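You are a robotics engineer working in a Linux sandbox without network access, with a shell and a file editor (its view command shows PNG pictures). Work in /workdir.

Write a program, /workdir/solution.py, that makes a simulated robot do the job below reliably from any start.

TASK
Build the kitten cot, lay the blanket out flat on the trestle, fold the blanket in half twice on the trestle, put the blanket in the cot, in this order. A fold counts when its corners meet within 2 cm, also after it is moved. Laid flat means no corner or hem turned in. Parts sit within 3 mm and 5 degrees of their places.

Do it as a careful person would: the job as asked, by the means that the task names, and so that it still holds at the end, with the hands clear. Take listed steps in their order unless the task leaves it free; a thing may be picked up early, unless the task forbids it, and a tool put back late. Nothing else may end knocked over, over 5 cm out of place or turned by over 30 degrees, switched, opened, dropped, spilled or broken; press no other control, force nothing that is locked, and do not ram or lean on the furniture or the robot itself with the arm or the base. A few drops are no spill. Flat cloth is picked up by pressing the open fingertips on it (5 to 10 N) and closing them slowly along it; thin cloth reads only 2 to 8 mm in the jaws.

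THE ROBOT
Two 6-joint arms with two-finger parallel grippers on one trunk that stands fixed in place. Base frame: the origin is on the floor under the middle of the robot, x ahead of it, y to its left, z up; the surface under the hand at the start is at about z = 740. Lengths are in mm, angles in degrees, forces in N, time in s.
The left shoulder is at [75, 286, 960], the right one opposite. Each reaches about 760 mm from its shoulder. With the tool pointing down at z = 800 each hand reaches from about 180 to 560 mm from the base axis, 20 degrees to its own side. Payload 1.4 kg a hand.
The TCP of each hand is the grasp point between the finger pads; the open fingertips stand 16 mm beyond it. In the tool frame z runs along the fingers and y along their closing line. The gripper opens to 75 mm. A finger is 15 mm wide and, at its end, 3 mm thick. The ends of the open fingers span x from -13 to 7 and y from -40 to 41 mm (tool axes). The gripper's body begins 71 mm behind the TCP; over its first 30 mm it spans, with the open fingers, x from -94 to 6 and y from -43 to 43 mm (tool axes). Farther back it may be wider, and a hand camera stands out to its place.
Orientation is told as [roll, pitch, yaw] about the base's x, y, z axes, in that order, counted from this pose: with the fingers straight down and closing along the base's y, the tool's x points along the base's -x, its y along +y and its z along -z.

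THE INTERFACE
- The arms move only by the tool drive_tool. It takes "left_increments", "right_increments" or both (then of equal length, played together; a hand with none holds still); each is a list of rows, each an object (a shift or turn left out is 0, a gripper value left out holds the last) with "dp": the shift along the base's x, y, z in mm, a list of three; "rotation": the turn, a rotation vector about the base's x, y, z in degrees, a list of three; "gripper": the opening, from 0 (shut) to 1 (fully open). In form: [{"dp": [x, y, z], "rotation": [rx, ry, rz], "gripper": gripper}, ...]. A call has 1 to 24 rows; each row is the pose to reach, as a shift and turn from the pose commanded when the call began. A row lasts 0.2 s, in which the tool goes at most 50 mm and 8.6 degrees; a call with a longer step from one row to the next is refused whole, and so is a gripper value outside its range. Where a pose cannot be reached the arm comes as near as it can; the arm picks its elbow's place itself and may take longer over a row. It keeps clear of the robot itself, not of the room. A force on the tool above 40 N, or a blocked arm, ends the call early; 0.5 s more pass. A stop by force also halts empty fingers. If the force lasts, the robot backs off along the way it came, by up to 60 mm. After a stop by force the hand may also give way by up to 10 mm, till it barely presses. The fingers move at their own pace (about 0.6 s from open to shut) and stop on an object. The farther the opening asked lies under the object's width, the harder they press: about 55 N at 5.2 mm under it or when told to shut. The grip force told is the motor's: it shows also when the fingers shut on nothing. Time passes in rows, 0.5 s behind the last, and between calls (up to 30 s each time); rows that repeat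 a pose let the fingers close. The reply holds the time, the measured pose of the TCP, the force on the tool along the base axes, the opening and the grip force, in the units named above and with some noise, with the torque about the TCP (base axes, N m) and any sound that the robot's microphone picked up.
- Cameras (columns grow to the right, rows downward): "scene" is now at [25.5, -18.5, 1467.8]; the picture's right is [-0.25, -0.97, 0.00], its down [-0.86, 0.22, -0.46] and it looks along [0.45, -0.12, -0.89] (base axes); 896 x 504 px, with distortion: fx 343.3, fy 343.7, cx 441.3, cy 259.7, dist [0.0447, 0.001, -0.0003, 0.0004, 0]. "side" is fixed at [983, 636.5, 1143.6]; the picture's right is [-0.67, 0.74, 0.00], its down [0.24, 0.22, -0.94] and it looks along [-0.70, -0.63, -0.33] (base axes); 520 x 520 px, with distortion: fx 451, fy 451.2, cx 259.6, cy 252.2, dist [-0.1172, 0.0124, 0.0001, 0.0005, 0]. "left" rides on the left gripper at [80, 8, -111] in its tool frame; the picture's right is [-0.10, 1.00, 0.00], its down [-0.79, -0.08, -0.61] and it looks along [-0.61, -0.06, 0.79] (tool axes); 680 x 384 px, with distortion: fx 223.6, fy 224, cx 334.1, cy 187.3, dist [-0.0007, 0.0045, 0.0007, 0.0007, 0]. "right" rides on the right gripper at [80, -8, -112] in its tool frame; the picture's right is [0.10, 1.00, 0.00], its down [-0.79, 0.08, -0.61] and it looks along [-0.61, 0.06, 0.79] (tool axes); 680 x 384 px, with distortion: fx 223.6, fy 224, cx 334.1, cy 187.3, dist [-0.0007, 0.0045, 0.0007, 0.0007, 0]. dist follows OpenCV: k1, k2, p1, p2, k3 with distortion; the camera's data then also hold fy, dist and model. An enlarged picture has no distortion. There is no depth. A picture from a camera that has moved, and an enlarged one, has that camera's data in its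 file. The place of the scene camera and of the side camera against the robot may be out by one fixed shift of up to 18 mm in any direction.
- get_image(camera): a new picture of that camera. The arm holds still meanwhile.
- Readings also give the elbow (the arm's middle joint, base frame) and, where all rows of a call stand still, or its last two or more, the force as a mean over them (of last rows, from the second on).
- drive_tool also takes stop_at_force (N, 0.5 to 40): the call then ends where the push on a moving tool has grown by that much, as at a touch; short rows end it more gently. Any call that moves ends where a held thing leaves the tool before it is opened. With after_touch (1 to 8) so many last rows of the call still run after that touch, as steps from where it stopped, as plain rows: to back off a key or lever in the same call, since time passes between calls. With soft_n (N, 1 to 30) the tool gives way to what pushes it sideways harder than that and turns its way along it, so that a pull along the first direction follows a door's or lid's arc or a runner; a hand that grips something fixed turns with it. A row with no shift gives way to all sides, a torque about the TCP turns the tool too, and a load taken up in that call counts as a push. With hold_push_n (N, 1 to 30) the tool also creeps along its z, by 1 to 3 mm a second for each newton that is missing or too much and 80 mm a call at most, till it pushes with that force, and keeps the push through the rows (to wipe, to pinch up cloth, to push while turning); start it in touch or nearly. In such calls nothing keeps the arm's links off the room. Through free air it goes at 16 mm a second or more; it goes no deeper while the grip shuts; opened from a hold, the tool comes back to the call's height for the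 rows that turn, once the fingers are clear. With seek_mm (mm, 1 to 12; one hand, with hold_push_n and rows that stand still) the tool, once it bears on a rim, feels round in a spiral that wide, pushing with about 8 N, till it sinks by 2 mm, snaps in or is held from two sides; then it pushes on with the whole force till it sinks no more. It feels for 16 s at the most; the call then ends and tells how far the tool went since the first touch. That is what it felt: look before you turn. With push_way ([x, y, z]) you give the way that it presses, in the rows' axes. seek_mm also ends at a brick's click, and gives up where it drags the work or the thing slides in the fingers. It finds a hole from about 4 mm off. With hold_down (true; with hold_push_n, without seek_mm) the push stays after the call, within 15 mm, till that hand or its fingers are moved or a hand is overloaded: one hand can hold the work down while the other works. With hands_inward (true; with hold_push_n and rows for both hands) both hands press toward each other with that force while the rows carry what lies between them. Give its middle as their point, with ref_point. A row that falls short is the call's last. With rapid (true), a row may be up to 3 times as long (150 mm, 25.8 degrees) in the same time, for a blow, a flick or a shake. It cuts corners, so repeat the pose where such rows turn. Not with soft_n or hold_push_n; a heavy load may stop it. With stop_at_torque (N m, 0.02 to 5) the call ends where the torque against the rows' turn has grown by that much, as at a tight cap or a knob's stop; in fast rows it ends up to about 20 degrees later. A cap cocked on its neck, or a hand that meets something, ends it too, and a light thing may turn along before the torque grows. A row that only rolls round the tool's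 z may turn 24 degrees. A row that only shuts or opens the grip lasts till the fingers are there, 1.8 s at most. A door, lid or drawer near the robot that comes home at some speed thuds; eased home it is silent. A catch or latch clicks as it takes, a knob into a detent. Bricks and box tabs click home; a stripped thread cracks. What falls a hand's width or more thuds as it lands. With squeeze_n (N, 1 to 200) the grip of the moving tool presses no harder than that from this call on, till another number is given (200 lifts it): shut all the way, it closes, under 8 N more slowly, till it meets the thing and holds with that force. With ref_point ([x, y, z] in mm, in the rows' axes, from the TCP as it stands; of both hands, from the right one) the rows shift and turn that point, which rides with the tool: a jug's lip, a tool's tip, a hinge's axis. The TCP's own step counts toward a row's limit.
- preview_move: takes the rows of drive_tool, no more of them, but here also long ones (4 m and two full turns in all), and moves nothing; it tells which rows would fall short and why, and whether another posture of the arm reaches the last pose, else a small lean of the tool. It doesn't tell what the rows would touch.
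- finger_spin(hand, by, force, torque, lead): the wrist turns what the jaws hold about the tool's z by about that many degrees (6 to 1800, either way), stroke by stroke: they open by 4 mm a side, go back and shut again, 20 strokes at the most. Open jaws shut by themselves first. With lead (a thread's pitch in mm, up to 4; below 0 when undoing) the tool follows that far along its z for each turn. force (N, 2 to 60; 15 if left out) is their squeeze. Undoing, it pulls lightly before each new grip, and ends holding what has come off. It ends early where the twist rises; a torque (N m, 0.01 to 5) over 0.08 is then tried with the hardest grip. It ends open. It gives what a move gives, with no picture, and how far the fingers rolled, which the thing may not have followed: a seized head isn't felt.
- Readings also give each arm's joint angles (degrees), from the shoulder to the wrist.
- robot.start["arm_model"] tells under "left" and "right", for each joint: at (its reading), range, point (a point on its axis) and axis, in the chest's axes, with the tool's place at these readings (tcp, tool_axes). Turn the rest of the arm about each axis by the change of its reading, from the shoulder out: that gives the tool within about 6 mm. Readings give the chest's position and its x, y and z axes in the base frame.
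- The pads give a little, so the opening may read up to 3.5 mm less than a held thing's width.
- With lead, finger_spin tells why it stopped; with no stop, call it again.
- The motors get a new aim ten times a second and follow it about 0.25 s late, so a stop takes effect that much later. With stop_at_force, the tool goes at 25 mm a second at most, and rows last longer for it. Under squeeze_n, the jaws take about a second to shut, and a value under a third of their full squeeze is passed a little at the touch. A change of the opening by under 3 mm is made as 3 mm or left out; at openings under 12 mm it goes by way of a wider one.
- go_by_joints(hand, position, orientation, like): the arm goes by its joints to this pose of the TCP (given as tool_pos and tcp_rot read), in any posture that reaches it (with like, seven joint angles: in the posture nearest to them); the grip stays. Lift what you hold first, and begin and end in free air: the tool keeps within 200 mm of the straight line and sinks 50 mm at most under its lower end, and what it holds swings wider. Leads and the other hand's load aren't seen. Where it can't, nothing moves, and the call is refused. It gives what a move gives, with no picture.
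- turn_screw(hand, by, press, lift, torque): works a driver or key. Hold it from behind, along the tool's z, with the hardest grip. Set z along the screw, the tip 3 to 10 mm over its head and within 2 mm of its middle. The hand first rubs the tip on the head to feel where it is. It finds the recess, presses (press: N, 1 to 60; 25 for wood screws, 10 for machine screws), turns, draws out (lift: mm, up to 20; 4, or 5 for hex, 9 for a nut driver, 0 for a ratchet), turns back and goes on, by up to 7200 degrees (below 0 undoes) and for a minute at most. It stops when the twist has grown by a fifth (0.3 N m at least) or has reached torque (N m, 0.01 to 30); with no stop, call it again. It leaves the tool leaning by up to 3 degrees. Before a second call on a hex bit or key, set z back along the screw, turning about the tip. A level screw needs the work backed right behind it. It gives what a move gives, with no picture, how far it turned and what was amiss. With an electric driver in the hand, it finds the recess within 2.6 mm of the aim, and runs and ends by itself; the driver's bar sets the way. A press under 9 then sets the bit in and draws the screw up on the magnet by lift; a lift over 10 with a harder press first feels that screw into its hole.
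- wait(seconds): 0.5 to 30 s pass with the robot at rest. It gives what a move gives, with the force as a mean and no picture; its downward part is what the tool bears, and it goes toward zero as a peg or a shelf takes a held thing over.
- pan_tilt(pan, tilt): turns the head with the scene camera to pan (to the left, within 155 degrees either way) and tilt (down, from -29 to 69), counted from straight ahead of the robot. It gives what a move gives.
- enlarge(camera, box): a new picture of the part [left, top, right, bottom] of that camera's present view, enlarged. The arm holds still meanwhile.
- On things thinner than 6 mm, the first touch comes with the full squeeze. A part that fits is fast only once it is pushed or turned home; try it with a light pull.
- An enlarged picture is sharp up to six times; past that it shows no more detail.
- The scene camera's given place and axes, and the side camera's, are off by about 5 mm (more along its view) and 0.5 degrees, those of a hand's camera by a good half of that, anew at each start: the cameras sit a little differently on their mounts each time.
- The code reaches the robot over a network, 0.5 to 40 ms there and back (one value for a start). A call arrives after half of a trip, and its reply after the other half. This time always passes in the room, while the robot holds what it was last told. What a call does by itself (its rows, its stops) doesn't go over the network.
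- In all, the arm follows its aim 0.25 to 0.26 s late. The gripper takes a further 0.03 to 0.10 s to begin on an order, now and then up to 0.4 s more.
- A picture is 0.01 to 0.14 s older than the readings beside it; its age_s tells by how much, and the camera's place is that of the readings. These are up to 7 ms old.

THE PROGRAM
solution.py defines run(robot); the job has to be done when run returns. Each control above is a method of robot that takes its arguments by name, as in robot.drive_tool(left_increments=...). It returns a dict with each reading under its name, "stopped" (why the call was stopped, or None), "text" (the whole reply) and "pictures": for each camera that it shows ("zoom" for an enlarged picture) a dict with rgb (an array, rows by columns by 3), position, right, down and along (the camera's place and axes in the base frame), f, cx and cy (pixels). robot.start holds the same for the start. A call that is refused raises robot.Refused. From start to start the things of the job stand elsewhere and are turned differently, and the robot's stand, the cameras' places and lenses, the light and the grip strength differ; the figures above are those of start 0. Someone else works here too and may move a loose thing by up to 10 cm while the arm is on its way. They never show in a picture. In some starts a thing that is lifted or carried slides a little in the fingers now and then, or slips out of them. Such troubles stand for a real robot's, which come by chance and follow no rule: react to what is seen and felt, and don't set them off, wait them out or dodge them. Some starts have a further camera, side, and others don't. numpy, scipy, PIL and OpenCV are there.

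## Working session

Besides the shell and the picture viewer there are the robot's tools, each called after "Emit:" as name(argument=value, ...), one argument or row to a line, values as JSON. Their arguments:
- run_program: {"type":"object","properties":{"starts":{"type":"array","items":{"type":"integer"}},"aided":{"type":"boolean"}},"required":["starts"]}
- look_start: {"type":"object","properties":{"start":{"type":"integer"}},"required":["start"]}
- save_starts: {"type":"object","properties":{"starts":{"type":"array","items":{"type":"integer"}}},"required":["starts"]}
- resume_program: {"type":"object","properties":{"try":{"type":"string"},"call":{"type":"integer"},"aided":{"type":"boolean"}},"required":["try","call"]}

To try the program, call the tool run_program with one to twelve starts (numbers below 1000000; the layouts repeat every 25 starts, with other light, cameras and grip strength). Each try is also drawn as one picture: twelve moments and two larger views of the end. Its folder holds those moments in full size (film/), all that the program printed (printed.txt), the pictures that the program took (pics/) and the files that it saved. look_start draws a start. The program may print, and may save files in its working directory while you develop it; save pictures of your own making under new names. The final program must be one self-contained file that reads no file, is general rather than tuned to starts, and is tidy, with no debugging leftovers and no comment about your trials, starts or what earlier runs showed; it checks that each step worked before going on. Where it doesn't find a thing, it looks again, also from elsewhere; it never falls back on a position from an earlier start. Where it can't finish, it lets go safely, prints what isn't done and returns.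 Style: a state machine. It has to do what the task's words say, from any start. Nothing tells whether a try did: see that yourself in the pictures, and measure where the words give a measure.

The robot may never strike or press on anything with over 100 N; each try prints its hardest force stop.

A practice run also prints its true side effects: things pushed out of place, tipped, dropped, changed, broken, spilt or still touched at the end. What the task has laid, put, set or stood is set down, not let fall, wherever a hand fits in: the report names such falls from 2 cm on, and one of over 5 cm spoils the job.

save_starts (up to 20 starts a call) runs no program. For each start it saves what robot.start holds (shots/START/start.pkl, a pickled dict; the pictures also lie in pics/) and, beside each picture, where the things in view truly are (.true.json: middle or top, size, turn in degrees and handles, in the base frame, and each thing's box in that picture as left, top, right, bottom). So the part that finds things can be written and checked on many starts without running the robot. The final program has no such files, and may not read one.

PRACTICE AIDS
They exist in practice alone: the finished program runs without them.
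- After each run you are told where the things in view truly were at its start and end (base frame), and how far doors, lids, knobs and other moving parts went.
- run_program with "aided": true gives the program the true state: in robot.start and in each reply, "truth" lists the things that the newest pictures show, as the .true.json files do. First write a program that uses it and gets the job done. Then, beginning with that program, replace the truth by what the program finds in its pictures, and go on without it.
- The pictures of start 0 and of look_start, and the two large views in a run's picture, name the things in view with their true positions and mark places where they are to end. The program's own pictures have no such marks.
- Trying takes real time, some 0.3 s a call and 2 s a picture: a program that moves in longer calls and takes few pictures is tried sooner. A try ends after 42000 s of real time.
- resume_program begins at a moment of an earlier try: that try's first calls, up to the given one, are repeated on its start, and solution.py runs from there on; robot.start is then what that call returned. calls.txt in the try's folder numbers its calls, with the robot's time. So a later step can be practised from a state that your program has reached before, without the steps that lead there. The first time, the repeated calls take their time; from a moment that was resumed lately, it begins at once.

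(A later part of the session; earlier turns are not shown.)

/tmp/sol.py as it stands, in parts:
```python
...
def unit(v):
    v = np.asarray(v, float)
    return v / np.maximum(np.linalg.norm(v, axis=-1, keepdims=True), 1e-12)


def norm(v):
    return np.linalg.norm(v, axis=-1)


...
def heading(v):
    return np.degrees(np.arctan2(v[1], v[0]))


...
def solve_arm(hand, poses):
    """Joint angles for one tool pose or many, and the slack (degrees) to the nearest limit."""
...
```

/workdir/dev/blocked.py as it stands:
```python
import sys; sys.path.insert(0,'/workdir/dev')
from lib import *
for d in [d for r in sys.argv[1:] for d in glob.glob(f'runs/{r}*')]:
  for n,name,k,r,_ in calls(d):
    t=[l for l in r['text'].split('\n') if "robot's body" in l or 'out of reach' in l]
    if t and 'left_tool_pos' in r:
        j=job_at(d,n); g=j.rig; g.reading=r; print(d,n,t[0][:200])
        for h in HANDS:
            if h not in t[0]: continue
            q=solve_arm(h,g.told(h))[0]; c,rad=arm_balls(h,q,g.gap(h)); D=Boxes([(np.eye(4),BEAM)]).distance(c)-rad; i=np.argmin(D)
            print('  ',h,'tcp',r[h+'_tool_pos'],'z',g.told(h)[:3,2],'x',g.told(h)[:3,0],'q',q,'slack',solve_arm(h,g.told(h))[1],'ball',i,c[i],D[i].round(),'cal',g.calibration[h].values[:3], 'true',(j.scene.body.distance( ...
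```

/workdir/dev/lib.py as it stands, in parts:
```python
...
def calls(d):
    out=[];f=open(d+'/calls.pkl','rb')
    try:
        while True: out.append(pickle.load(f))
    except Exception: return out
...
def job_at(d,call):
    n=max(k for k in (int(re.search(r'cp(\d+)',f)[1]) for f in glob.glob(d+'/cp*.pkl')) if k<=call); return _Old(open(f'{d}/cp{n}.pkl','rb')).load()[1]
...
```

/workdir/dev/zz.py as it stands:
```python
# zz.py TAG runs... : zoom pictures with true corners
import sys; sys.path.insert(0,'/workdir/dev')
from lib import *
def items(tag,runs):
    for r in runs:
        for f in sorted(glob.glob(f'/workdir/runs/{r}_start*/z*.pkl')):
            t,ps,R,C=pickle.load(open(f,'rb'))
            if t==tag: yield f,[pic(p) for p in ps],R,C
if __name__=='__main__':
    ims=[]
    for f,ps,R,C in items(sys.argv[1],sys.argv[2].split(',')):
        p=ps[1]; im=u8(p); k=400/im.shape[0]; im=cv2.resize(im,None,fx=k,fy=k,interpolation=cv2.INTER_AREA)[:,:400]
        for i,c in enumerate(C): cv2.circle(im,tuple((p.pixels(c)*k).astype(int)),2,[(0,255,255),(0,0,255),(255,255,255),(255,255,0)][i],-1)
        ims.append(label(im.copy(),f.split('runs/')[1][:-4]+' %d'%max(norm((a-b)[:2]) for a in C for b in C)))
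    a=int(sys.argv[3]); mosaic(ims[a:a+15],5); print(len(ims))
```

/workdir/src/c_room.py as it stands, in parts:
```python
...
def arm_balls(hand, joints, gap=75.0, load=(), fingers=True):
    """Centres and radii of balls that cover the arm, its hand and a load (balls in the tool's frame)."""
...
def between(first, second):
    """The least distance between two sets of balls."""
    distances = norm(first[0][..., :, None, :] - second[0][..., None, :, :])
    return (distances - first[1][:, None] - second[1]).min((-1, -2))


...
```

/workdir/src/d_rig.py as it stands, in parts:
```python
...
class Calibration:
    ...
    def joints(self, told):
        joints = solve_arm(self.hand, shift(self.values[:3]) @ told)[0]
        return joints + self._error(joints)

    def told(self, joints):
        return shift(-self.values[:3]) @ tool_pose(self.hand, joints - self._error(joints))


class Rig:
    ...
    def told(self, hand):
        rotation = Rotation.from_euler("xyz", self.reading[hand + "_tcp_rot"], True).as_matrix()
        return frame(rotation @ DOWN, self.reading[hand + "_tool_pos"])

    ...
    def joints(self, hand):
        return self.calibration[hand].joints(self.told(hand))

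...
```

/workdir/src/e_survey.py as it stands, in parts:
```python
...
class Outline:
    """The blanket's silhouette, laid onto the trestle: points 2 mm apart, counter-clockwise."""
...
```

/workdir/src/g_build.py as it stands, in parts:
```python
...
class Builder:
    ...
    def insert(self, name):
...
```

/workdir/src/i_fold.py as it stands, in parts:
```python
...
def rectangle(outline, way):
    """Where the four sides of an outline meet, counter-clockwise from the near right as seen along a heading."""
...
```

```bash
cd /workdir && cat > /tmp/w.py <<'E'
import sys; sys.path.insert(0,'/workdir/dev')
from zz import *
num=lambda f:int(re.search(r'/[szo](\d+)\.',f)[1])
for tag in ('2','COT'):
  rows=[]
  for f,ps,R,C in items(tag,['121','123','125']):
    if norm((C-C[1])[:,:2]).max()>50: continue
    j=job_at(os.path.dirname(f),num(f)+1); C=C-j.cloth.off; z0=TABLE_Z+COT_FLOOR*(tag=='COT')
    o=Outline(ps[0],lambda p:np.ones(len(p),bool),level=z0+14); R=rectangle(o,heading(R[1]-R[0])); u=unit(R[1]+R[0]-R[2]-R[3]); A=np.array([u,np.cross(EZ,u),EZ]).T
    L=(o.points-C[1])@A; c=(C-C[1])@A
    left=lambda v:L[(abs(L[:,1]-v)<15)&(L[:,0]<-150),0].mean(); near=lambda u:L[(abs(L[:,0]-u)<15)&(L[:,1]<-100),1].mean(); far=lambda u:L[(abs(L[:,0]-u)<15)&(L[:,1]>-100),1].mean()
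    rows.append([c[2,0],c[2,1],c[3,0],c[3,1],c[0,0],c[0,1],-left(-35),c[2,0]-2*left(-35),(c[3,0]+c[0,0])-2*left(-35),left(-35)-left(-170),near(-30),near(-220),far(-220)])
  rows=np.array(rows); print(tag,len(rows),'c2u c2v c3u c3v c0u c0v W sumOuter sumInner skew near0 near1 far1'); print(rows.mean(0),rows.std(0),sep='\n'); np.set_printoptions(precision=2); print(np.corrcoef(rows.T)[:6]); np.set_printoptions(precision=1)
E
python3 /tmp/w.py
```

```text
2 77 c2u c2v c3u c3v c0u c0v W sumOuter sumInner skew near0 near1 far1
[  -5.4    2.4    9.9    6.7    4.1    2.7  249.9  494.4  513.7  -10.3 -193.8 -194.1   14.4]
[ 7.9  9.2 12.8  7.9  3.7  6.9  4.4  7.4  9.8 11.7  6.1  7.   7.5]
[[ 1.    0.24  0.77 -0.11 -0.27  0.25 -0.61  0.34  0.36 -0.15  0.31  0.51  0.41]
 [ 0.24  1.    0.54  0.6  -0.53  0.63 -0.2   0.02  0.33 -0.52  0.71  0.68  0.84]
 [ 0.77  0.54  1.    0.07 -0.53  0.39 -0.51  0.22  0.65 -0.34  0.44  0.66  0.63]
 [-0.11  0.6   0.07  1.    0.07  0.54 -0.04 -0.17  0.08 -0.4   0.55  0.45  0.51]
 [-0.27 -0.53 -0.53  0.07  1.   -0.43  0.09 -0.18 -0.24  0.24 -0.38 -0.36 -0.5 ]
 [ 0.25  0.63  0.39  0.54 -0.43  1.   -0.22  0.    0.15 -0.6   0.88  0.71  0.74]]
COT 31 c2u c2v c3u c3v c0u c0v W sumOuter sumInner skew near0 near1 far1
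[  -6.3    1.1   11.9   -3.6    7.9   -6.1  242.6  478.9  505.1   -3.8 -195.3 -189.9    1.3]
[ 7.3 11.2  9.4 10.4  5.8 10.1  7.2 14.  11.9  9.4  6.9 14.  16.3]
[[ 1.   -0.16  0.51 -0.19  0.39 -0.09 -0.29  0.22  0.25  0.26 -0.06 -0.   -0.21]
 [-0.16  1.    0.46  0.6  -0.63  0.63 -0.24 -0.33 -0.23 -0.56  0.65  0.74 -0.05]
 [ 0.51  0.46  1.    0.05 -0.09  0.31 -0.66 -0.41 -0.05 -0.16  0.15  0.55 -0.42]
 [-0.19  0.6   0.05  1.   -0.16  0.59  0.13  0.03  0.12 -0.5   0.62  0.46  0.36]
 [ 0.39 -0.63 -0.09 -0.16  1.   -0.51  0.02  0.23  0.45  0.4  -0.38 -0.4   0.07]
 [-0.09  0.63  0.31  0.59 -0.51  1.   -0.1  -0.15 -0.12 -0.36  0.38  0.4   0.01]]
```

```bash
cd /workdir && cat src/f_reach.py; sed -n 1,234p src/d_rig.py
```

```text
# ---------------------------------------------------------------- choosing the hand's attitude along a path

def attitudes(twists, sways, nods):
    """Turns of the tool about the vertical, about its closing line and across that line."""
    angles = block(twists, sways, nods)
    return angles, Rotation.from_euler("ZXY", angles[:, [0, 2, 1]], True).as_matrix() @ DOWN


def pinching(nod):
    return attitudes(np.arange(-50, 51, 10), np.arange(-55, 56, 5), (nod - 4, nod, nod + 4))


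FREE = attitudes(np.arange(-90, 91, 15), *[(-110, -95, -80, -65, -50, -36, -24, -12, 0, 12, 24, 36, 50, 65, 80, 95, 110)] * 2)


class Station:
    """A point on a fingertip path.

    closing is the heading of the jaws' closing line and nod how far the fingers should point that way;
    care weighs leaving that attitude: by twisting, by swaying about the closing line and by nodding.
    Where the point can't be reached, it may give by so many mm toward the middle of the arm's range.
    shown are points that the arm should not hide from the head camera; drop is how far it must be free to sink.
    The flips of a path's last station tell whether the hand may be turned by half a turn (1) or not (0).
    """

    def __init__(self, point, closing, nod=0.0, care=(0.2, 0.2, 0.2), choices=FREE, opening=0.0, margin=12.0,
                 back=0.0, give=240, shown=None, sway=0.0, drop=0.0, flips=(0, 1)):
        self.point, self.closing, self.nod, self.care = np.asarray(point, float), closing, nod, care
        self.choices, self.opening, self.margin, self.back, self.give = choices, opening, margin, back, give
        self.shown, self.sway, self.drop, self.flips = shown, sway, drop, flips

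    def options(self, rig, hand, boxes, flip):
        """The postures that may serve, and their costs; flip turns the hand by half a turn."""
        angles, turns = self.choices
        turns = turn(EZ, self.closing - 90) @ turns
        easier = unit(at_height(ARM_BASE[hand] + 300 * EX, min(self.point[2], 1100)) - self.point)
        for give in range(0, self.give + 1, 15):
            poses = frame(turns @ turn(EZ, 180 * flip), self.point + give * easier - turns @ (TIP + self.back * EY))
            joints, slack = rig.solve(hand, poses)
            costs = (((angles - (0, self.sway, self.nod)) * self.care / 20) ** 2).sum(1) + (np.maximum(14 - slack, 0) / 8) ** 2
            order = np.argsort(costs)
            order = order[slack[order] > 4][:600]
            joints, poses, costs = joints[order], poses[order], costs[order] + give / 3
            balls = arm_balls(hand, joints, self.opening)
            room = np.minimum.reduce([clearance(balls, boxes), clearance(arm_balls(hand, joints, fingers=False), TABLE_TOP),
                                      3 * (apply(poses, [(-96, 0, -45)])[:, 0, 2] - TABLE_Z - 10)]) - self.margin
            if self.drop:
                room = np.minimum(room, clearance((balls[0] - self.drop * EZ, balls[1]), boxes))
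            if (room > 0).any():
                break
        if self.shown is not None:
            costs += np.clip(25 - sight(rig.view.eye, self.shown, balls), 0, 50).sum(1) / 12
        return joints[room > 0], (costs + (np.maximum(20 - room, 0) / 14) ** 2)[room > 0]


def arm_gap(hand, joints, others):
    return between(arm_balls(hand, joints, 50), arm_balls(OTHER[hand], others, 50))


def jostling(gaps):
    return (np.maximum(60 - gaps, 0) / 20) ** 2 + (np.maximum(38 - gaps, 0) / 3) ** 2


def best_path(hand, options, start, others):
    """The best postures among the options of a row of stations, and their cost; others are the other arm's postures."""
    layers, totals, before = [], np.zeros(1), None if start is None else start[None]
    for index, (joints, costs) in enumerate(options):
        if not len(joints):
            return np.inf, None
        if others is not None:
            costs = costs + jostling(arm_gap(hand, joints, others[index]))
        joints, costs = joints[np.argsort(costs)[:250]], np.sort(costs)[:250]
        steps = np.zeros((1, len(joints))) if before is None else (((joints - before[:, None]) / 50) ** 2).sum(-1)
        layers.append((joints, np.argmin(totals[:, None] + steps, 0)))
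        totals, before = (totals[:, None] + steps).min(0) + costs, joints
    path, best = [], np.argmin(totals)
    for joints, back in reversed(layers):
        path.insert(0, joints[best])
        best = back[best]
    return totals.min(), np.array(path)


def plan_paths(rig, stations, boxes, flips=None, crowded=False):
    """Paths for one hand or for two that keep clear of each other: (cost, {hand: poses}, {hand: flip}).

    With flips given, the hands already hold something and go on from where they are.
    With crowded, a hand that has no stations can't make way.
    """
    options = {hand: {flip: [station.options(rig, hand, boxes, flip) for station in row]
                      for flip in ([flips[hand]] if flips else row[-1].flips)} for hand, row in stations.items()}
    still = {OTHER[hand]: np.tile(rig.posture(OTHER[hand]), (len(row), 1)) for hand, row in stations.items() if crowded}

    def plan(hand, others):
        return min((best_path(hand, row, rig.posture(hand) if flips else None, others) + (flip,)
                    for flip, row in options[hand].items()), key=lambda found: found[0])

    def in_turn(hands):
        costs, postures, chosen = {}, dict(still), {}
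        for hand in hands:
            costs[hand], postures[hand], chosen[hand] = plan(hand, postures.get(OTHER[hand]))
            if postures[hand] is None:
                return np.inf, {}, {}, np.inf
        paths, gap = {hand: tool_pose(hand, joints) for hand, joints in postures.items()}, np.inf
        if len(paths) == 2:
            gap = arm_gap("left", *(solve_arm(hand, dense(paths[hand], 4))[0] for hand in HANDS)).min()
        cost = sum(costs.values()) + jostling(gap) if gap > 20 else np.inf
        return cost, {hand: paths[hand] for hand in stations}, chosen, gap

    best = in_turn(stations)
    if len(stations) == 2 and best[3] < 70:
        best = min(in_turn(HANDS * 2), in_turn(HANDS[::-1] * 2), key=lambda found: found[0])
    return best[:3]


# ---------------------------------------------------------------- the robot

STRETCH = 8


class Trouble(Exception):
    """A step did not work out."""


class Stopped(Trouble):
    """The robot ended a move early."""


class Unseen(Trouble):
    """A thing was not found in the pictures."""


class Calibration:
    """How an arm's readings differ from where it is: a shift, and a zero and a gain for each joint."""

    SPREAD = np.r_[12, 12, 6, 0.5, 0.5, 0.5, 3, 3, 3, np.full(6, 0.008)]
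    MIDDLE = np.array([0, 30, 90, 40, 0, 0])

    def __init__(self, hand, values=np.zeros(15)):
        self.hand, self.values = hand, values

    def _error(self, joints):
        return self.values[3:9] + self.values[9:] * (joints - self.MIDDLE)

    def joints(self, told):
        joints = solve_arm(self.hand, shift(self.values[:3]) @ told)[0]
        return joints + self._error(joints)

    def told(self, joints):
        return shift(-self.values[:3]) @ tool_pose(self.hand, joints - self._error(joints))


class Rig:
    """Moves the arms to absolute poses and takes pictures, both corrected by what it has measured."""

    ROW_MM, ROW_DEGREES, ROWS = 46.0, 7.8, 24
    STIFFNESS = np.array([80.0, 80.0, 80.0, 10.0, 10.0, 10.0]) * 1000

    def __init__(self, robot):
        self.robot = robot
        self.reading = robot.start
        self.calibration = {hand: Calibration(hand) for hand in HANDS}
        self.bias = unbiased(HANDS)
        self.command = {hand: self.told(hand) for hand in HANDS}
        self.sent, self.goal, self.queue = dict(self.command), dict(self.command), []
        self.opening = {hand: self.gap(hand) for hand in HANDS}
        self.load = {hand: () for hand in HANDS}
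        self.gains, self.correction = np.ones(3), np.eye(4)
        self.view = Picture(robot.start["pictures"]["scene"])
        self.hand_views = {hand: Picture(robot.start["pictures"][hand], correction=inverse(self.told(hand)))
                           for hand in HANDS}

    def told(self, hand):
        rotation = Rotation.from_euler("xyz", self.reading[hand + "_tcp_rot"], True).as_matrix()
        return frame(rotation @ DOWN, self.reading[hand + "_tool_pos"])

    def solve(self, hand, poses):
        joints, slack = solve_arm(hand, poses)
        return joints, np.minimum(slack, solve_arm(hand, self.calibration[hand].told(joints))[1])

    def joints(self, hand):
        return self.calibration[hand].joints(self.told(hand))

    def pose(self, hand):
        return tool_pose(hand, self.joints(hand))

    def gap(self, hand):
        return self.reading[hand + "_finger_gap"]

    def posture(self, hand):
        return solve_arm(hand, self.goal[hand])[0]

    def balls(self, hand):
        return arm_balls(hand, self.posture(hand), self.opening[hand], self.load[hand])

    def lean(self, hand, force):
        """The added bias with which the soft joints push with a force at the fingertips."""
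        tips = tip(tool_pose(hand, self.posture(hand) + np.r_[np.zeros((1, 6)), 0.1 * np.eye(6)]))
        return np.degrees((tips[1:] - tips[0]) / np.radians(0.1) @ force / self.STIFFNESS)

    def play(self, paths, grips=None, pace=1.0, bias=None, rows=1, more=False, timed=False, **options):
        """Plays joint paths of equal length together, easing in and out.

        grips gives a hand's opening, or its openings spread over the move; bias the joint angles
        by which the command is to lie past the path's end. With more, the move goes out with the next one.
        With timed, each stretch of the paths takes one row.
        """
        bias = {hand: (bias or {}).get(hand, self.bias[hand]) for hand in paths}
        motor, effort = {}, 1e-6
        for hand, path in paths.items():
            aims = solve_arm(hand, self.calibration[hand].told(path))[0]
            first = solve_arm(hand, self.command[hand])[0] - aims[0]
            motor[hand] = np.clip(aims + np.linspace(first, bias[hand], len(path)), *MOTOR_RANGE[hand].T)
            poses = tool_pose(hand, motor[hand])
            turns = Rotation.from_matrix(poses[1:, :3, :3] @ poses[:-1, :3, :3].swapaxes(1, 2)).magnitude()
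            effort = np.maximum.reduce([effort + 0 * turns, np.degrees(turns) / self.ROW_DEGREES,
                                        norm(np.diff(poses[:, :3, 3], axis=0)) / self.ROW_MM / pace,
                                        np.abs(np.diff(motor[hand], axis=0)).max(1) / 12.0])
        spent = np.r_[0, np.cumsum(effort)]
        rows = max(rows, int(np.ceil(spent[-1] + min(2.0, 1.5 * np.sqrt(spent[-1])))))
        speeds = np.minimum(np.minimum(np.arange(1, rows + 1), np.arange(rows, 0, -1)), 3)
        while spent[-1] * speeds.max() / speeds.sum() > 1:
            speeds = np.insert(speeds, len(speeds) // 2, speeds.max())
        marks = spent[STRETCH::STRETCH] if timed else spent[-1] * np.cumsum(speeds) / speeds.sum()
        rows = [{} for _ in marks]
        for hand, path in paths.items():
            track = tool_pose(hand, np.stack([np.interp(marks, spent, q) for q in motor[hand].T], 1))
            grip = np.ravel((grips or {}).get(hand, self.opening[hand]))
            openings = np.interp(np.linspace(0, 1, len(marks) + 1)[1:], np.linspace(0, 1, len(grip)), grip)
            for row, pose, opening in zip(rows, track, openings):
                row[hand] = pose, opening
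            self.command[hand], self.opening[hand] = rows[-1][hand]
            self.goal[hand], self.bias[hand] = tool_pose(hand, path[-1]), bias[hand]
        self.queue += rows
        while self.queue and not more:
            self._send(options)

    def _send(self, options):
        rows, self.queue = self.queue[:self.ROWS], self.queue[self.ROWS:]
        hands = [hand for hand in HANDS if any(hand in row for row in rows)]
        increments = {}
        for hand in hands:
            start, step = self.sent[hand], {"dp": [0, 0, 0]}
            for row in rows:
                if hand in row:
                    pose, opening = row[hand]
                    step = {"dp": (pose[:3, 3] - start[:3, 3]).round(3).tolist(),
                            "rotation": turn_vector(pose[:3, :3] @ start[:3, :3].T).round(3).tolist(),
                            "gripper": float(np.clip(opening / 75.0, 0, 1))}
                    self.sent[hand] = pose
                increments.setdefault(hand + "_increments", []).append(step)
        try:
            self.reading = self.robot.drive_tool(**increments, **options)
            stop = self.reading["stopped"]
        except self.robot.Refused as refusal:
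            stop = "a move was refused: %s" % refusal
        if stop or "out of reach" in self.reading["text"]:
            self.queue = []
            for hand in HANDS:
                self.stand(hand)
            raise Stopped(stop or "a pose was out of reach")

    def stand(self, hand):
        """Commands a hand to where it is, so that its command is known again after a stop."""
        pose, reading = self.told(hand), self.reading
        with contextlib.suppress(self.robot.Refused):
            self.reading = self.robot.go_by_joints(hand=hand, position=reading[hand + "_tool_pos"],
                                                   orientation=reading[hand + "_tcp_rot"], like=reading[hand + "_joint angles"])
        trace("stand", hand, self.reading is not reading, apart(pose, self.told(hand)))
        self.sent[hand] = self.command[hand] = pose
        self.goal[hand], self.bias[hand] = tool_pose(hand, self.calibration[hand].joints(pose)), np.zeros(6)
        self.opening[hand] = self.gap(hand) * (self.reading[hand + "_grasp_force"] < 10)

    def move(self, goals, grips=None, **options):
        """Moves hands in straight lines, each to a pose or through equally many poses."""
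        self.play({hand: solve_arm(hand, dense([self.goal[hand], *np.reshape(goal, (-1, 4, 4))]))[0]
                   for hand, goal in goals.items()}, grips, **options)

    def stay(self, hands, grips=None, **options):
        self.move({hand: self.goal[hand] for hand in hands}, grips, **options)

    def sag(self, hands, share=1.0):
        """The bias that takes out what leaves the hands off their goals."""
        return {hand: np.clip(self.bias[hand] + share * (self.posture(hand) - self.joints(hand)),
                              -MOST_BIAS, MOST_BIAS) for hand in hands}

    def settle(self, hands, tolerance=2.0, rounds=3):
        probes = np.array([(0, 0, 16), (60, 0, 0), (0, 60, 0)])
        for _ in range(rounds):
            off = [hand for hand in hands
                   if norm(apply(self.goal[hand], probes) - apply(self.pose(hand), probes)).max() > tolerance]
            if off:
                self.stay(off, bias=self.sag(off))

    def detours(self, hand, start, end):
        """Pairs of postures to pass on the way: the straight way first, then ever wider ones."""
        rng, thirds, ends = np.random.default_rng(0), np.linspace(start, end, 4)[1:3], tool_pose(hand, np.array([start, end]))
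        yield thirds
        for attempt in range(1, 300):
            lift = np.array([0, -1, -0.3, 0, 0, 0]) * min(attempt, 4) * 6
            stray = (rng.normal(size=6) + 0.5 * rng.normal(size=(2, 6))) * min(max(attempt - 4, 0) ** 0.7 * 2, 40)
            stops = np.clip(thirds + lift + stray, *(MOTOR_RANGE[hand] + (6, -6)).T)
            yield stops
            aside = shift(rng.normal((0, 0, 40), min(30 + 2 * attempt, 110), (2, 3)))
            joints, slack = self.solve(hand, aside @ ends @ shift(-50 * EZ))
            yield np.where(slack[:, None] > 5, joints, stops)

    def route(self, hand, end, boxes, opening, margin):
        """A clear joint path to a posture; None if there is none."""
        start, other = self.posture(hand), self.balls(OTHER[hand])

        def room(path):
            balls = arm_balls(hand, path, opening, self.load[hand])
            return np.minimum(clearance(balls, boxes), between(balls, other) - 14)

        shares = np.linspace(0, 1, 49)
        ends = np.minimum(room(np.array([start, end])) - 2, margin)
        needed = np.interp(shares, [0, 0.25, 0.75, 1], [ends[0], margin, margin, ends[1]])
        if between(arm_balls(hand, end, opening), other) < -15:
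            return None
        for stops in self.detours(hand, start, end):
            path = np.stack([np.interp(shares, np.linspace(0, 1, 4), q) for q in np.r_[[start], stops, [end]].T], 1)
            wrists = arm_points(hand, path)[0][:, 3] - ARM_BASE[hand]
            ahead = wrists[:, 0] * np.cos(np.radians(path[:, 0])) + wrists[:, 1] * np.sin(np.radians(path[:, 0]))
            if ahead.min() > min(80, ahead[0] - 1, ahead[-1] - 1) and (room(path) >= needed).all():
                return path
        return None if margin < 15 else self.route(hand, end, boxes, opening, margin / 2)

    def travel(self, goals, boxes, grips=None, **options):
        """Takes hands through free air to poses, together where their ways are clear of each other."""
        openings = {**self.opening, **(grips or {})}
        paths = {hand: self.route(hand, solve_arm(hand, pose)[0], boxes, openings[hand], 26) for hand, pose in goals.items()}
        paths = {hand: path for hand, path in paths.items() if path is not None}
        if not paths:
            raise Trouble("no clear way for the arm")
        if len(paths) == 2:
            gaps = between(*(arm_balls(hand, paths[hand], 75, self.load[hand]) for hand in HANDS))
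            if gaps.min() < min(35, gaps[0] - 2, gaps[-1] - 2):
                paths.popitem()
        self.play(paths, grips, bias=unbiased(hand for hand in paths if not len(self.load[hand])), **options)
        if len(paths) < len(goals):
            self.travel({hand: pose for hand, pose in goals.items() if hand not in paths}, boxes, grips, **options)

    def look(self):
        self.view = Picture(self.robot.get_image(camera="scene")["pictures"]["scene"], self.gains, self.correction)
        return self.view
```

```bash
cd /workdir && python3 dev/blocked.py 125_ | tail -20; grep -n -B6 -A3 "out of reach" runs/125_start0/log.txt | cut -c1-330 | head -50
```

```text
runs/125_start24 37 left hand out of reach, approached as far as the arm can: row 3 (row 3: the arm would meet the robot's body; short by 11.0 mm and 1.0 degrees)
   left tcp [326.6, -235.6, 764.5] z [ 0.6 -0.1 -0.8] x [-0.8 -0.1 -0.6] q [-69.4  75.5  36.9  46.2  34.8  68. ] slack 5.2295175389429005 ball 18 [ 183.8 -236.5  802.1] 23.0 cal [-1.   7.9 -1.5] true 9.0
runs/125_start0 139 left hand out of reach, approached as far as the arm can: row 11 (row 11: the arm would meet the other arm; short by 10.0 mm and 7.0 degrees)
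   left tcp [462.9, -18.9, 802.7] z [ 0.  -0.3 -1. ] x [-0.6 -0.8  0.2] q [-29.6  55.3  67.7  47.8 -12.3  84.9] slack 28.051075880981955 ball 0 [124.6 263.3 997.6] 62.0 cal [33.1  3.7 -4.2] true 42.0
runs/125_start0 305 right hand out of reach, approached as far as the arm can: row 1 (row 1: the arm would meet the other arm; short by 4.0 mm and 0.0 degrees)
   right tcp [360.2, -8.0, 780.1] z [ 0.3  0.3 -0.9] x [-0.7  0.7 -0. ] q [ 37.1  30.7 121.    4.1   2.8 -81.3] slack 36.68726355591464 ball 18 [262.5  17.1 887.9] 80.0 cal [-0.1 -0.1  2.2] true 53.0
81-[131 t=276.5 r=923] flap left 26.87 tip [7, -27, 20] hem [24, 25, 25] 
82-[131 t=276.5 r=923] follow [-7.9 19.2  0. ] 0.18 [ 54.6  88.9 149. ] 
83-[131 t=276.5 r=923] flap right 28.16 tip [9, 24, 24] hem [None, None, None] 
84-[136 t=283.8 r=969] blanket 0.40 TRUE [[445, 271, 983], [451, 284, 1000], [480, -38, 759], [478, -31, 743]] 0.32 d020_blanket.jpg
85-[136 t=283.8 r=969] follow [-32.4 213.1   0. ] 1.40 [ 79.5  92.5 201. ] 
86-[136 t=283.8 r=969] follow [-32.4 213.1   0. ] 1.39 [ 79.8  94.8 205.2] 
87:   # 139 drive_tool 293.3 ['left hand out of reach, approached as far as the arm can: row 11 (row 11: the arm would meet the other arm; short by 10.0 mm and 7.0 degrees)']
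88-[140 t=294.1 r=1030] stand left True (np.float64(1.2999999999999818), np.float64(0.6947568674546081)) 
89-[141 t=294.8 r=1035] stand right True (np.float64(3.4467375879228155), np.float64(0.912317465085955)) 
90:Could not fold the blanket in half again: a pose was out of reach.
91:TROUBLE a pose was out of reach [('fold_twice', 169), ('fold_twice', 249), ('fold', 229), ('lower', 243), ('move', 163), ('play', 123), ('_send', 148)]
92-checkpoint 145
93-[145 t=303.1 r=1070] STATE INSPECT 
94-[147 t=305.9 r=1073] blanket 0.28 TRUE [[477, -38, 764], [489, -46, 756], [480, -51, 751], [476, -42, 743]] 0.27 d021_blanket.jpg
--
183-[296 t=641.4 r=2504] flap left 25.43 tip [8, -26, 20] hem [25, 26, 26] 
184-[296 t=641.4 r=2505] follow [-4.8 18.6  0. ] -1.00 [ 56.   98.  178.8] 
185-[296 t=641.4 r=2505] flap right 30.00 tip [10, 23, 24] hem [None, None, None] 
186-[301 t=648.6 r=2546] blanket 0.48 TRUE [[507, -42, 748], [505, -40, 743], [471, 274, 990], [475, 275, 1002]] 0.34 d047_blanket.jpg
187-[301 t=648.6 r=2547] follow [  5.5 222.6   0. ] -0.12 [ 49.2  81.5 261. ] 
188-[301 t=648.6 r=2547] follow [  5.5 222.6   0. ] -0.12 [ 48.6  81.6 258.9] 
189:   # 305 drive_tool 658.8 ['right hand out of reach, approached as far as the arm can: row 1 (row 1: the arm would meet the other arm; short by 4.0 mm and 0.0 degrees)']
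190-[305 t=658.8 r=2594] stand left False (np.float64(0.0), np.float64(0.0)) 
191-[306 t=659.5 r=2598] stand right True (np.float64(2.0149441679609885), np.float64(0.5178487976104175)) 
192:Could not fold the blanket in half again: a pose was out of reach.
193:TROUBLE a pose was out of reach [('fold_twice', 169), ('fold_twice', 249), ('fold', 229), ('lower', 243), ('move', 163), ('play', 123), ('_send', 148)]
194-checkpoint 310
195-[310 t=672.7 r=2650] STATE INSPECT 
196-[312 t=675.3 r=2653] blanket 0.28 TRUE [[505, -48, 748], [502, -45, 743], [500, -44, 762], [510, -50, 759]] 0.26 d048_blanket.jpg
```

```bash
cd /workdir && cat dev/blocked.py; sed -n 1,79p src/c_room.py; grep -n "def arm_balls" -B14 -A22 src/a_base.py src/b_shapes.py | head -70
```

```text
import sys; sys.path.insert(0,'/workdir/dev')
from lib import *
for d in [d for r in sys.argv[1:] for d in glob.glob(f'runs/{r}*')]:
  for n,name,k,r,_ in calls(d):
    t=[l for l in r['text'].split('\n') if "robot's body" in l or 'out of reach' in l]
    if t and 'left_tool_pos' in r:
        j=job_at(d,n); g=j.rig; g.reading=r; print(d,n,t[0][:200])
        for h in HANDS:
            if h not in t[0]: continue
            q=solve_arm(h,g.told(h))[0]; c,rad=arm_balls(h,q,g.gap(h)); D=Boxes([(np.eye(4),BEAM)]).distance(c)-rad; i=np.argmin(D)
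            print('  ',h,'tcp',r[h+'_tool_pos'],'z',g.told(h)[:3,2],'x',g.told(h)[:3,0],'q',q,'slack',solve_arm(h,g.told(h))[1],'ball',i,c[i],D[i].round(),'cal',g.calibration[h].values[:3], 'true',(j.scene.body.distance(arm_balls(h,g.joints(h),g.gap(h))[0])-rad).min().round())


# ---------------------------------------------------------------- clearances

class Boxes:
    """A set of obstacles, each given as a pose and the points that it spans there."""

    def __init__(self, items):
        self.items = list(items)

    def __add__(self, other):
        return Boxes(self.items + other.items)

    def distance(self, points):
        nearest = np.full(np.shape(points)[:-1], 1e3)
        for pose, corners in self.items:
            low, high = corners.min(0), corners.max(0)
            beyond = np.abs(apply(inverse(pose), points) - (low + high) / 2) - (high - low) / 2
            nearest = np.minimum(nearest, norm(np.maximum(beyond, 0)) + np.minimum(beyond.max(-1), 0))
        return nearest

    def solids(self):
        return [apply(pose, corners) for pose, corners in self.items]


BEAM = block((-100, 160), (-402, 402), (840, 900))
BODY = [block((-100, 175), (-415, 415), (822, 912)), block((-90, 0), (-45, 45), (0, 1600)), block((-90, 80), (-80, 100), (1430, 1600))]
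TABLE_TOP = Boxes([(np.eye(4), block((-2000, 2000), (-2000, 2000), (0, TABLE_Z)))])
FINGER_BALLS = np.array([(0, 2, 11, 5), (-5, 3, -2, 8), (-5, 6, -24, 11), (-28, 5, -20, 9),
                         (-8, 11, -48, 14), (-45, 11, -46, 14), (-82, 11, -52, 14)], float)
HAND_BALLS = np.array([(-15, 25, -78, 22), (-15, -25, -78, 22), (-73, 25, -80, 25), (-73, -25, -80, 25),
                       (-44, 0, -115, 34), (-50, 0, -166, 44), (86, 0, -120, 22), (40, 0, -120, 12)], float)
LINK_BALLS = np.array([(0, 0.25, 0, 36), (0, 0.45, 0, 36), (0, 0.65, 0, 38), (0, 0.83, 0, 43), (1, 0, 0, 48),
                       (1, 0.14, 30, 48), (1, 0.28, 48, 52), (1, 0.47, 35, 40), (1, 0.65, 22, 33),
                       (1, 0.82, 11, 33), (2, 0, 0, 45), (2, 0.85, 45, 34)])


def hand_balls(gap):
    return np.concatenate([HAND_BALLS] + [(FINGER_BALLS + (0, gap / 2, 0, 0)) * (1, s, 1, 1) for s in (-1, 1)])


def arm_balls(hand, joints, gap=75.0, load=(), fingers=True):
    """Centres and radii of balls that cover the arm, its hand and a load (balls in the tool's frame)."""
    points, pose = arm_points(hand, joints)
    local = np.r_[hand_balls(gap) if fingers else HAND_BALLS, np.reshape(load, (-1, 4))]
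    link, share = LINK_BALLS[:, 0].astype(int), LINK_BALLS[:, 1:2]
    spans = np.diff(points, axis=-2)[..., link, :]
    crooks = np.cross(unit(spans), about(2, np.radians(joints[..., :1]))[..., 1])
    centres = points[..., link, :] + share * spans + LINK_BALLS[:, 2:3] * crooks
    return np.concatenate([centres, apply(pose, local[:, :3])], -2), np.r_[LINK_BALLS[:, 3], local[:, 3]]


def clearance(balls, boxes):
    return (boxes.distance(balls[0]) - balls[1]).min(-1)


def between(first, second):
    """The least distance between two sets of balls."""
    distances = norm(first[0][..., :, None, :] - second[0][..., None, :, :])
    return (distances - first[1][:, None] - second[1]).min((-1, -2))


def sight(eye, points, balls):
    """For each point, by how much the line of sight to it passes the balls."""
    rays, centres = unit(points - eye), balls[0] - eye
    along = np.clip(rays @ np.swapaxes(centres, -1, -2), 40, norm(points - eye)[..., None])
    return (norm(centres[..., None, :, :] - along[..., None] * rays[..., None, :]) - balls[1]).min(-1)


def shade(picture, balls, grow=0.0):
    """The pixels that balls hide."""
    mask = np.zeros(picture.size[::-1], np.uint8)
    ahead = (balls[0] - picture.eye) @ picture.pose[:3, 2] > balls[1] + grow + 10
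    for centre, radius in zip(balls[0][ahead], balls[1][ahead]):
        ray = unit(centre - picture.eye)
        across = unit(np.cross(ray, picture.pose[:3, 0] + 0.01))
        rim = Rotation.from_rotvec(np.outer(np.arange(12) * np.pi / 6, ray)).apply(across * (radius + grow))
        cv2.fillConvexPoly(mask, hull_of(picture, centre + rim)[1].astype(np.int32), 1)
    return mask.view(bool)
```

```bash
cd /workdir && cat > /tmp/g.py <<'E'
import sys; sys.path.insert(0,'/workdir/dev')
from lib import *
for d in [d for r in ('121','123','125') for d in sorted(glob.glob(f'runs/{r}_*'))]:
  g=job_at(d,9999).rig; out=[]
  for n,name,k,r,_ in calls(d):
    if name!='drive_tool': continue
    g.reading=r; B=[arm_balls(h,solve_arm(h,g.told(h))[0],g.gap(h)) for h in HANDS]; T=[arm_balls(h,g.joints(h),50) for h in HANDS]
    D=norm(B[0][0][:,None]-B[1][0])-B[0][1][:,None]-B[1][1]; i=np.unravel_index(D.argmin(),D.shape)
    if D.min()<26 or 'other arm' in r['text']: out.append((n,int(D.min()),int(between(*T)),tuple(map(int,i)),'MEET'*('other arm' in r['text'])))
  print(d,[g.calibration[h].values[:3] for h in HANDS],*out[:6])
E
python3 /tmp/g.py | cut -c1-330
```

```text
runs/121_start103 [array([ 9.7,  6.4, -2.3]), array([-0.8,  5.1,  0.1])]
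runs/121_start104 [array([ 7.2, 10.5, -0.6]), array([ 2.4,  5.8, -1.7])] (133, 18, 38, (33, 18), '') (134, 19, 39, (33, 18), '') (135, 18, 40, (33, 18), '') (136, 18, 40, (33, 18), '') (378, 14, 24, (15, 33), '') (379, 4, 6, (15, 33), '')
runs/121_start106 [array([10.3, -1.7, -1.8]), array([ 6.6, -5.2, -0.1])] (149, 20, 31, (18, 33), '') (150, 23, 31, (18, 14), '') (151, 20, 31, (18, 33), '')
runs/121_start108 [array([ 1.4,  4.2, -2.1]), array([-2.7, -0.5,  0.5])]
runs/121_start116 [array([ 7.6, 15.9, -1.6]), array([ 4.1,  3.5, -1.3])] (142, 22, 34, (11, 18), '') (144, 10, 23, (15, 18), '') (145, 11, 24, (15, 18), '') (146, 10, 23, (15, 18), '') (147, 12, 26, (26, 18), '') (320, 16, 35, (18, 14), '')
runs/121_start117 [array([-13.9,  12. ,   1.5]), array([-10.2,   8.4,  -1.8])] (531, 17, 20, (15, 33), '') (532, 21, 19, (15, 33), '')
runs/121_start118 [array([-11.9,  -0.7,   0.9]), array([ 5.2, -1.9, -1. ])] (66, 5, 6, (18, 33), '') (68, -4, 5, (18, 15), '') (69, -3, 8, (18, 15), '') (70, -2, 9, (18, 15), '') (71, 16, 11, (18, 11), 'MEET') (74, 17, 13, (18, 11), 'MEET')
runs/121_start119 [array([1. , 2.5, 2.1]), array([ 5.9,  0.6, -1.9])] (127, 24, 34, (18, 33), '') (128, 22, 35, (18, 33), '') (367, 12, 26, (18, 14), '') (368, 11, 25, (18, 14), '') (369, 12, 26, (18, 14), '') (371, 21, 34, (18, 14), '')
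runs/121_start120 [array([-19.8,  -0.3,   3.1]), array([17.4,  4.8, -3. ])] (437, 20, 16, (15, 33), '') (438, 22, -4, (20, 27), '') (439, 23, -5, (22, 27), '')
runs/121_start121 [array([0.9, 4.8, 0.2]), array([-9.3,  4. ,  0.3])] (316, 23, 18, (20, 27), '') (444, 16, 20, (18, 14), '') (445, 10, 17, (18, 14), '') (446, 12, 19, (18, 14), '') (448, 18, 24, (18, 14), '') (471, 24, 21, (15, 33), '')
runs/121_start122 [array([ 7.1, 14. ,  1.4]), array([-4.3,  9.3, -2.4])] (148, 14, 22, (14, 18), '') (149, 14, 22, (14, 18), '')
runs/121_start124 [array([-5.5,  5.4, -0.5]), array([-30.5,   6.6,   1.9])]
runs/123_start0 [array([33.1,  3.7, -4.2]), array([-0.1, -0.1,  2.2])]
runs/123_start1 [array([8.2, 4.3, 3.1]), array([13.1,  8.7, -1.6])] (176, 19, 45, (0, 18), '') (177, 21, 40, (0, 18), '') (211, 5, 10, (15, 33), '') (212, 9, 7, (15, 33), '') (213, 21, -4, (20, 27), '') (214, 20, 2, (21, 27), '')
runs/123_start10 [array([0.1, 3.3, 0.1]), array([11.3,  0.9, -3.9])]
runs/123_start11 [array([-3.9,  1.5,  4.2]), array([10.5, -4.5,  0.2])] (161, 7, 16, (15, 33), '') (162, 13, 16, (26, 33), '') (163, 21, -6, (20, 27), '') (164, 21, -2, (21, 27), '')
runs/123_start12 [array([-5.9,  7.2,  4.8]), array([ 2.5,  2.9, -0.7])] (202, 9, 18, (15, 33), '') (203, 15, 17, (15, 33), '') (204, 22, -3, (20, 27), '') (205, 25, 3, (21, 27), '')
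runs/123_start13 [array([-9. ,  7.7, -0. ]), array([13.2,  3.4, -2.6])] (151, -1, 7, (15, 33), '') (152, 2, 6, (15, 33), '') (153, 15, -8, (20, 27), '') (154, 19, -3, (21, 27), '') (416, 13, 19, (15, 33), '') (417, 15, 18, (15, 33), '')
runs/123_start14 [array([-4.9, -4.1,  1.1]), array([-10.6,  -4.3,   0.4])] (168, 25, 19, (15, 33), '') (387, 9, 8, (15, 33), '') (388, 15, 5, (15, 33), '')
runs/123_start2 [array([11.5, -1.6, -0.7]), array([-9.8, -3.9,  1.8])] (185, 24, 19, (20, 28), '') (186, 23, -4, (20, 27), '') (187, 23, 1, (21, 27), '') (421, 24, 19, (20, 28), '') (422, 25, -2, (20, 27), '') (423, 22, -1, (21, 27), '')
runs/123_start24 [array([-1. ,  7.9, -1.5]), array([-21.6,   6.9,   1.4])]
runs/123_start5 [array([18.7,  2. , -2.1]), array([ 1.3, -2.8, -1.3])] (113, 22, 40, (18, 14), '') (114, 21, 40, (18, 14), '') (115, 24, 43, (18, 14), '') (141, 22, 28, (15, 33), '') (142, 15, 18, (15, 33), '') (143, 17, 17, (20, 28), '')
runs/123_start7 [array([ 4.8,  4.5, -0.2]), array([19.4,  2.8, -1.2])] (226, 12, 25, (15, 33), '') (227, 11, 20, (15, 33), '') (229, 22, 1, (21, 27), '')
runs/123_start9 [array([ 0.5,  6.9, -1.1]), array([-1.1, 10.2, -1.7])] (143, 9, 10, (15, 33), '') (144, 15, 6, (15, 33), '') (145, 21, -5, (20, 27), '') (146, 24, 0, (21, 27), '')
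runs/125_start0 [array([33.1,  3.7, -4.2]), array([-0.1, -0.1,  2.2])] (139, 13, 32, (18, 11), 'MEET') (142, 12, 31, (18, 11), '') (304, 18, 37, (18, 11), '') (305, 18, 37, (18, 11), 'MEET') (307, 20, 37, (18, 11), '')
runs/125_start10 [array([0.1, 3.3, 0.1]), array([11.3,  0.9, -3.9])] (147, -1, 3, (15, 33), '') (148, 1, 1, (26, 33), '') (150, 23, -1, (21, 27), '') (398, 9, 20, (15, 33), '') (399, 3, 10, (15, 33), '') (400, 0, 0, (15, 33), '')
runs/125_start104 [array([ 7.2, 10.5, -0.6]), array([ 2.4,  5.8, -1.7])] (148, 15, 27, (15, 32), '') (149, 1, 0, (15, 32), '') (150, 2, 0, (26, 33), '') (152, 14, -2, (21, 27), '')
runs/125_start117 [array([-13.9,  12. ,   1.5]), array([-10.2,   8.4,  -1.8])] (230, 2, 10, (15, 33), '') (231, 1, 1, (15, 33), '') (420, 2, 10, (15, 33), '') (421, 0, 0, (15, 33), '')
runs/125_start120 [array([-19.8,  -0.3,   3.1]), array([17.4,  4.8, -3. ])] (171, 12, 9, (15, 33), '') (172, 7, 7, (15, 33), '') (343, 23, 46, (1, 14), '') (377, 21, 18, (15, 33), '') (378, 16, 14, (15, 33), '')
runs/125_start122 [array([ 7.1, 14. ,  1.4]), array([-4.3,  9.3, -2.4])] (142, 7, 6, (15, 33), '') (143, 11, 6, (26, 33), '') (144, 14, -6, (20, 27), '') (145, 19, -3, (21, 27), '')
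runs/125_start15 [array([-6.6,  8.4,  0.2]), array([ 9.1,  2.5, -1.7])] (233, 23, 35, (11, 33), '') (234, -8, 1, (15, 33), '') (235, -4, 0, (26, 33), '') (236, 22, 2, (20, 27), '') (237, 18, -4, (21, 27), '')
runs/125_start16 [array([-1.1,  5.1, -1.2]), array([ 2. , -4.2, -3. ])] (130, 21, 36, (18, 14), '') (131, 21, 36, (18, 14), '') (132, 21, 35, (18, 14), '') (134, 23, 37, (18, 14), '') (157, 18, 28, (15, 33), '') (158, 0, 0, (15, 33), '')
runs/125_start18 [array([-16.3,   1.4,   4.4]), array([ 2.6, -1.9, -0.3])] (204, 2, 7, (15, 33), '') (205, 0, 3, (15, 33), '') (206, 0, 4, (15, 33), '') (207, 20, -6, (20, 27), '') (392, 15, 17, (15, 33), '') (393, 16, 16, (15, 33), '')
runs/125_start19 [array([ 4.2, 11.9,  2.1]), array([ 3.8, 10.5, -0.9])] (142, 5, 9, (15, 33), '') (143, 10, 7, (26, 33), '') (144, 17, -4, (20, 27), '') (145, 20, 0, (21, 27), '') (311, 22, 31, (18, 14), '') (312, 20, 33, (18, 12), '')
runs/125_start21 [array([ 6.4, 11.2,  1.1]), array([-8. ,  7.9, -0.9])] (156, 5, 0, (15, 33), '') (157, 7, 0, (26, 33), '') (159, 24, -3, (21, 27), '') (374, 8, 9, (15, 33), '') (375, 7, 6, (15, 33), '') (376, 8, 3, (26, 33), '')
runs/125_start24 [array([-1. ,  7.9, -1.5]), array([-21.6,   6.9,   1.4])]
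```

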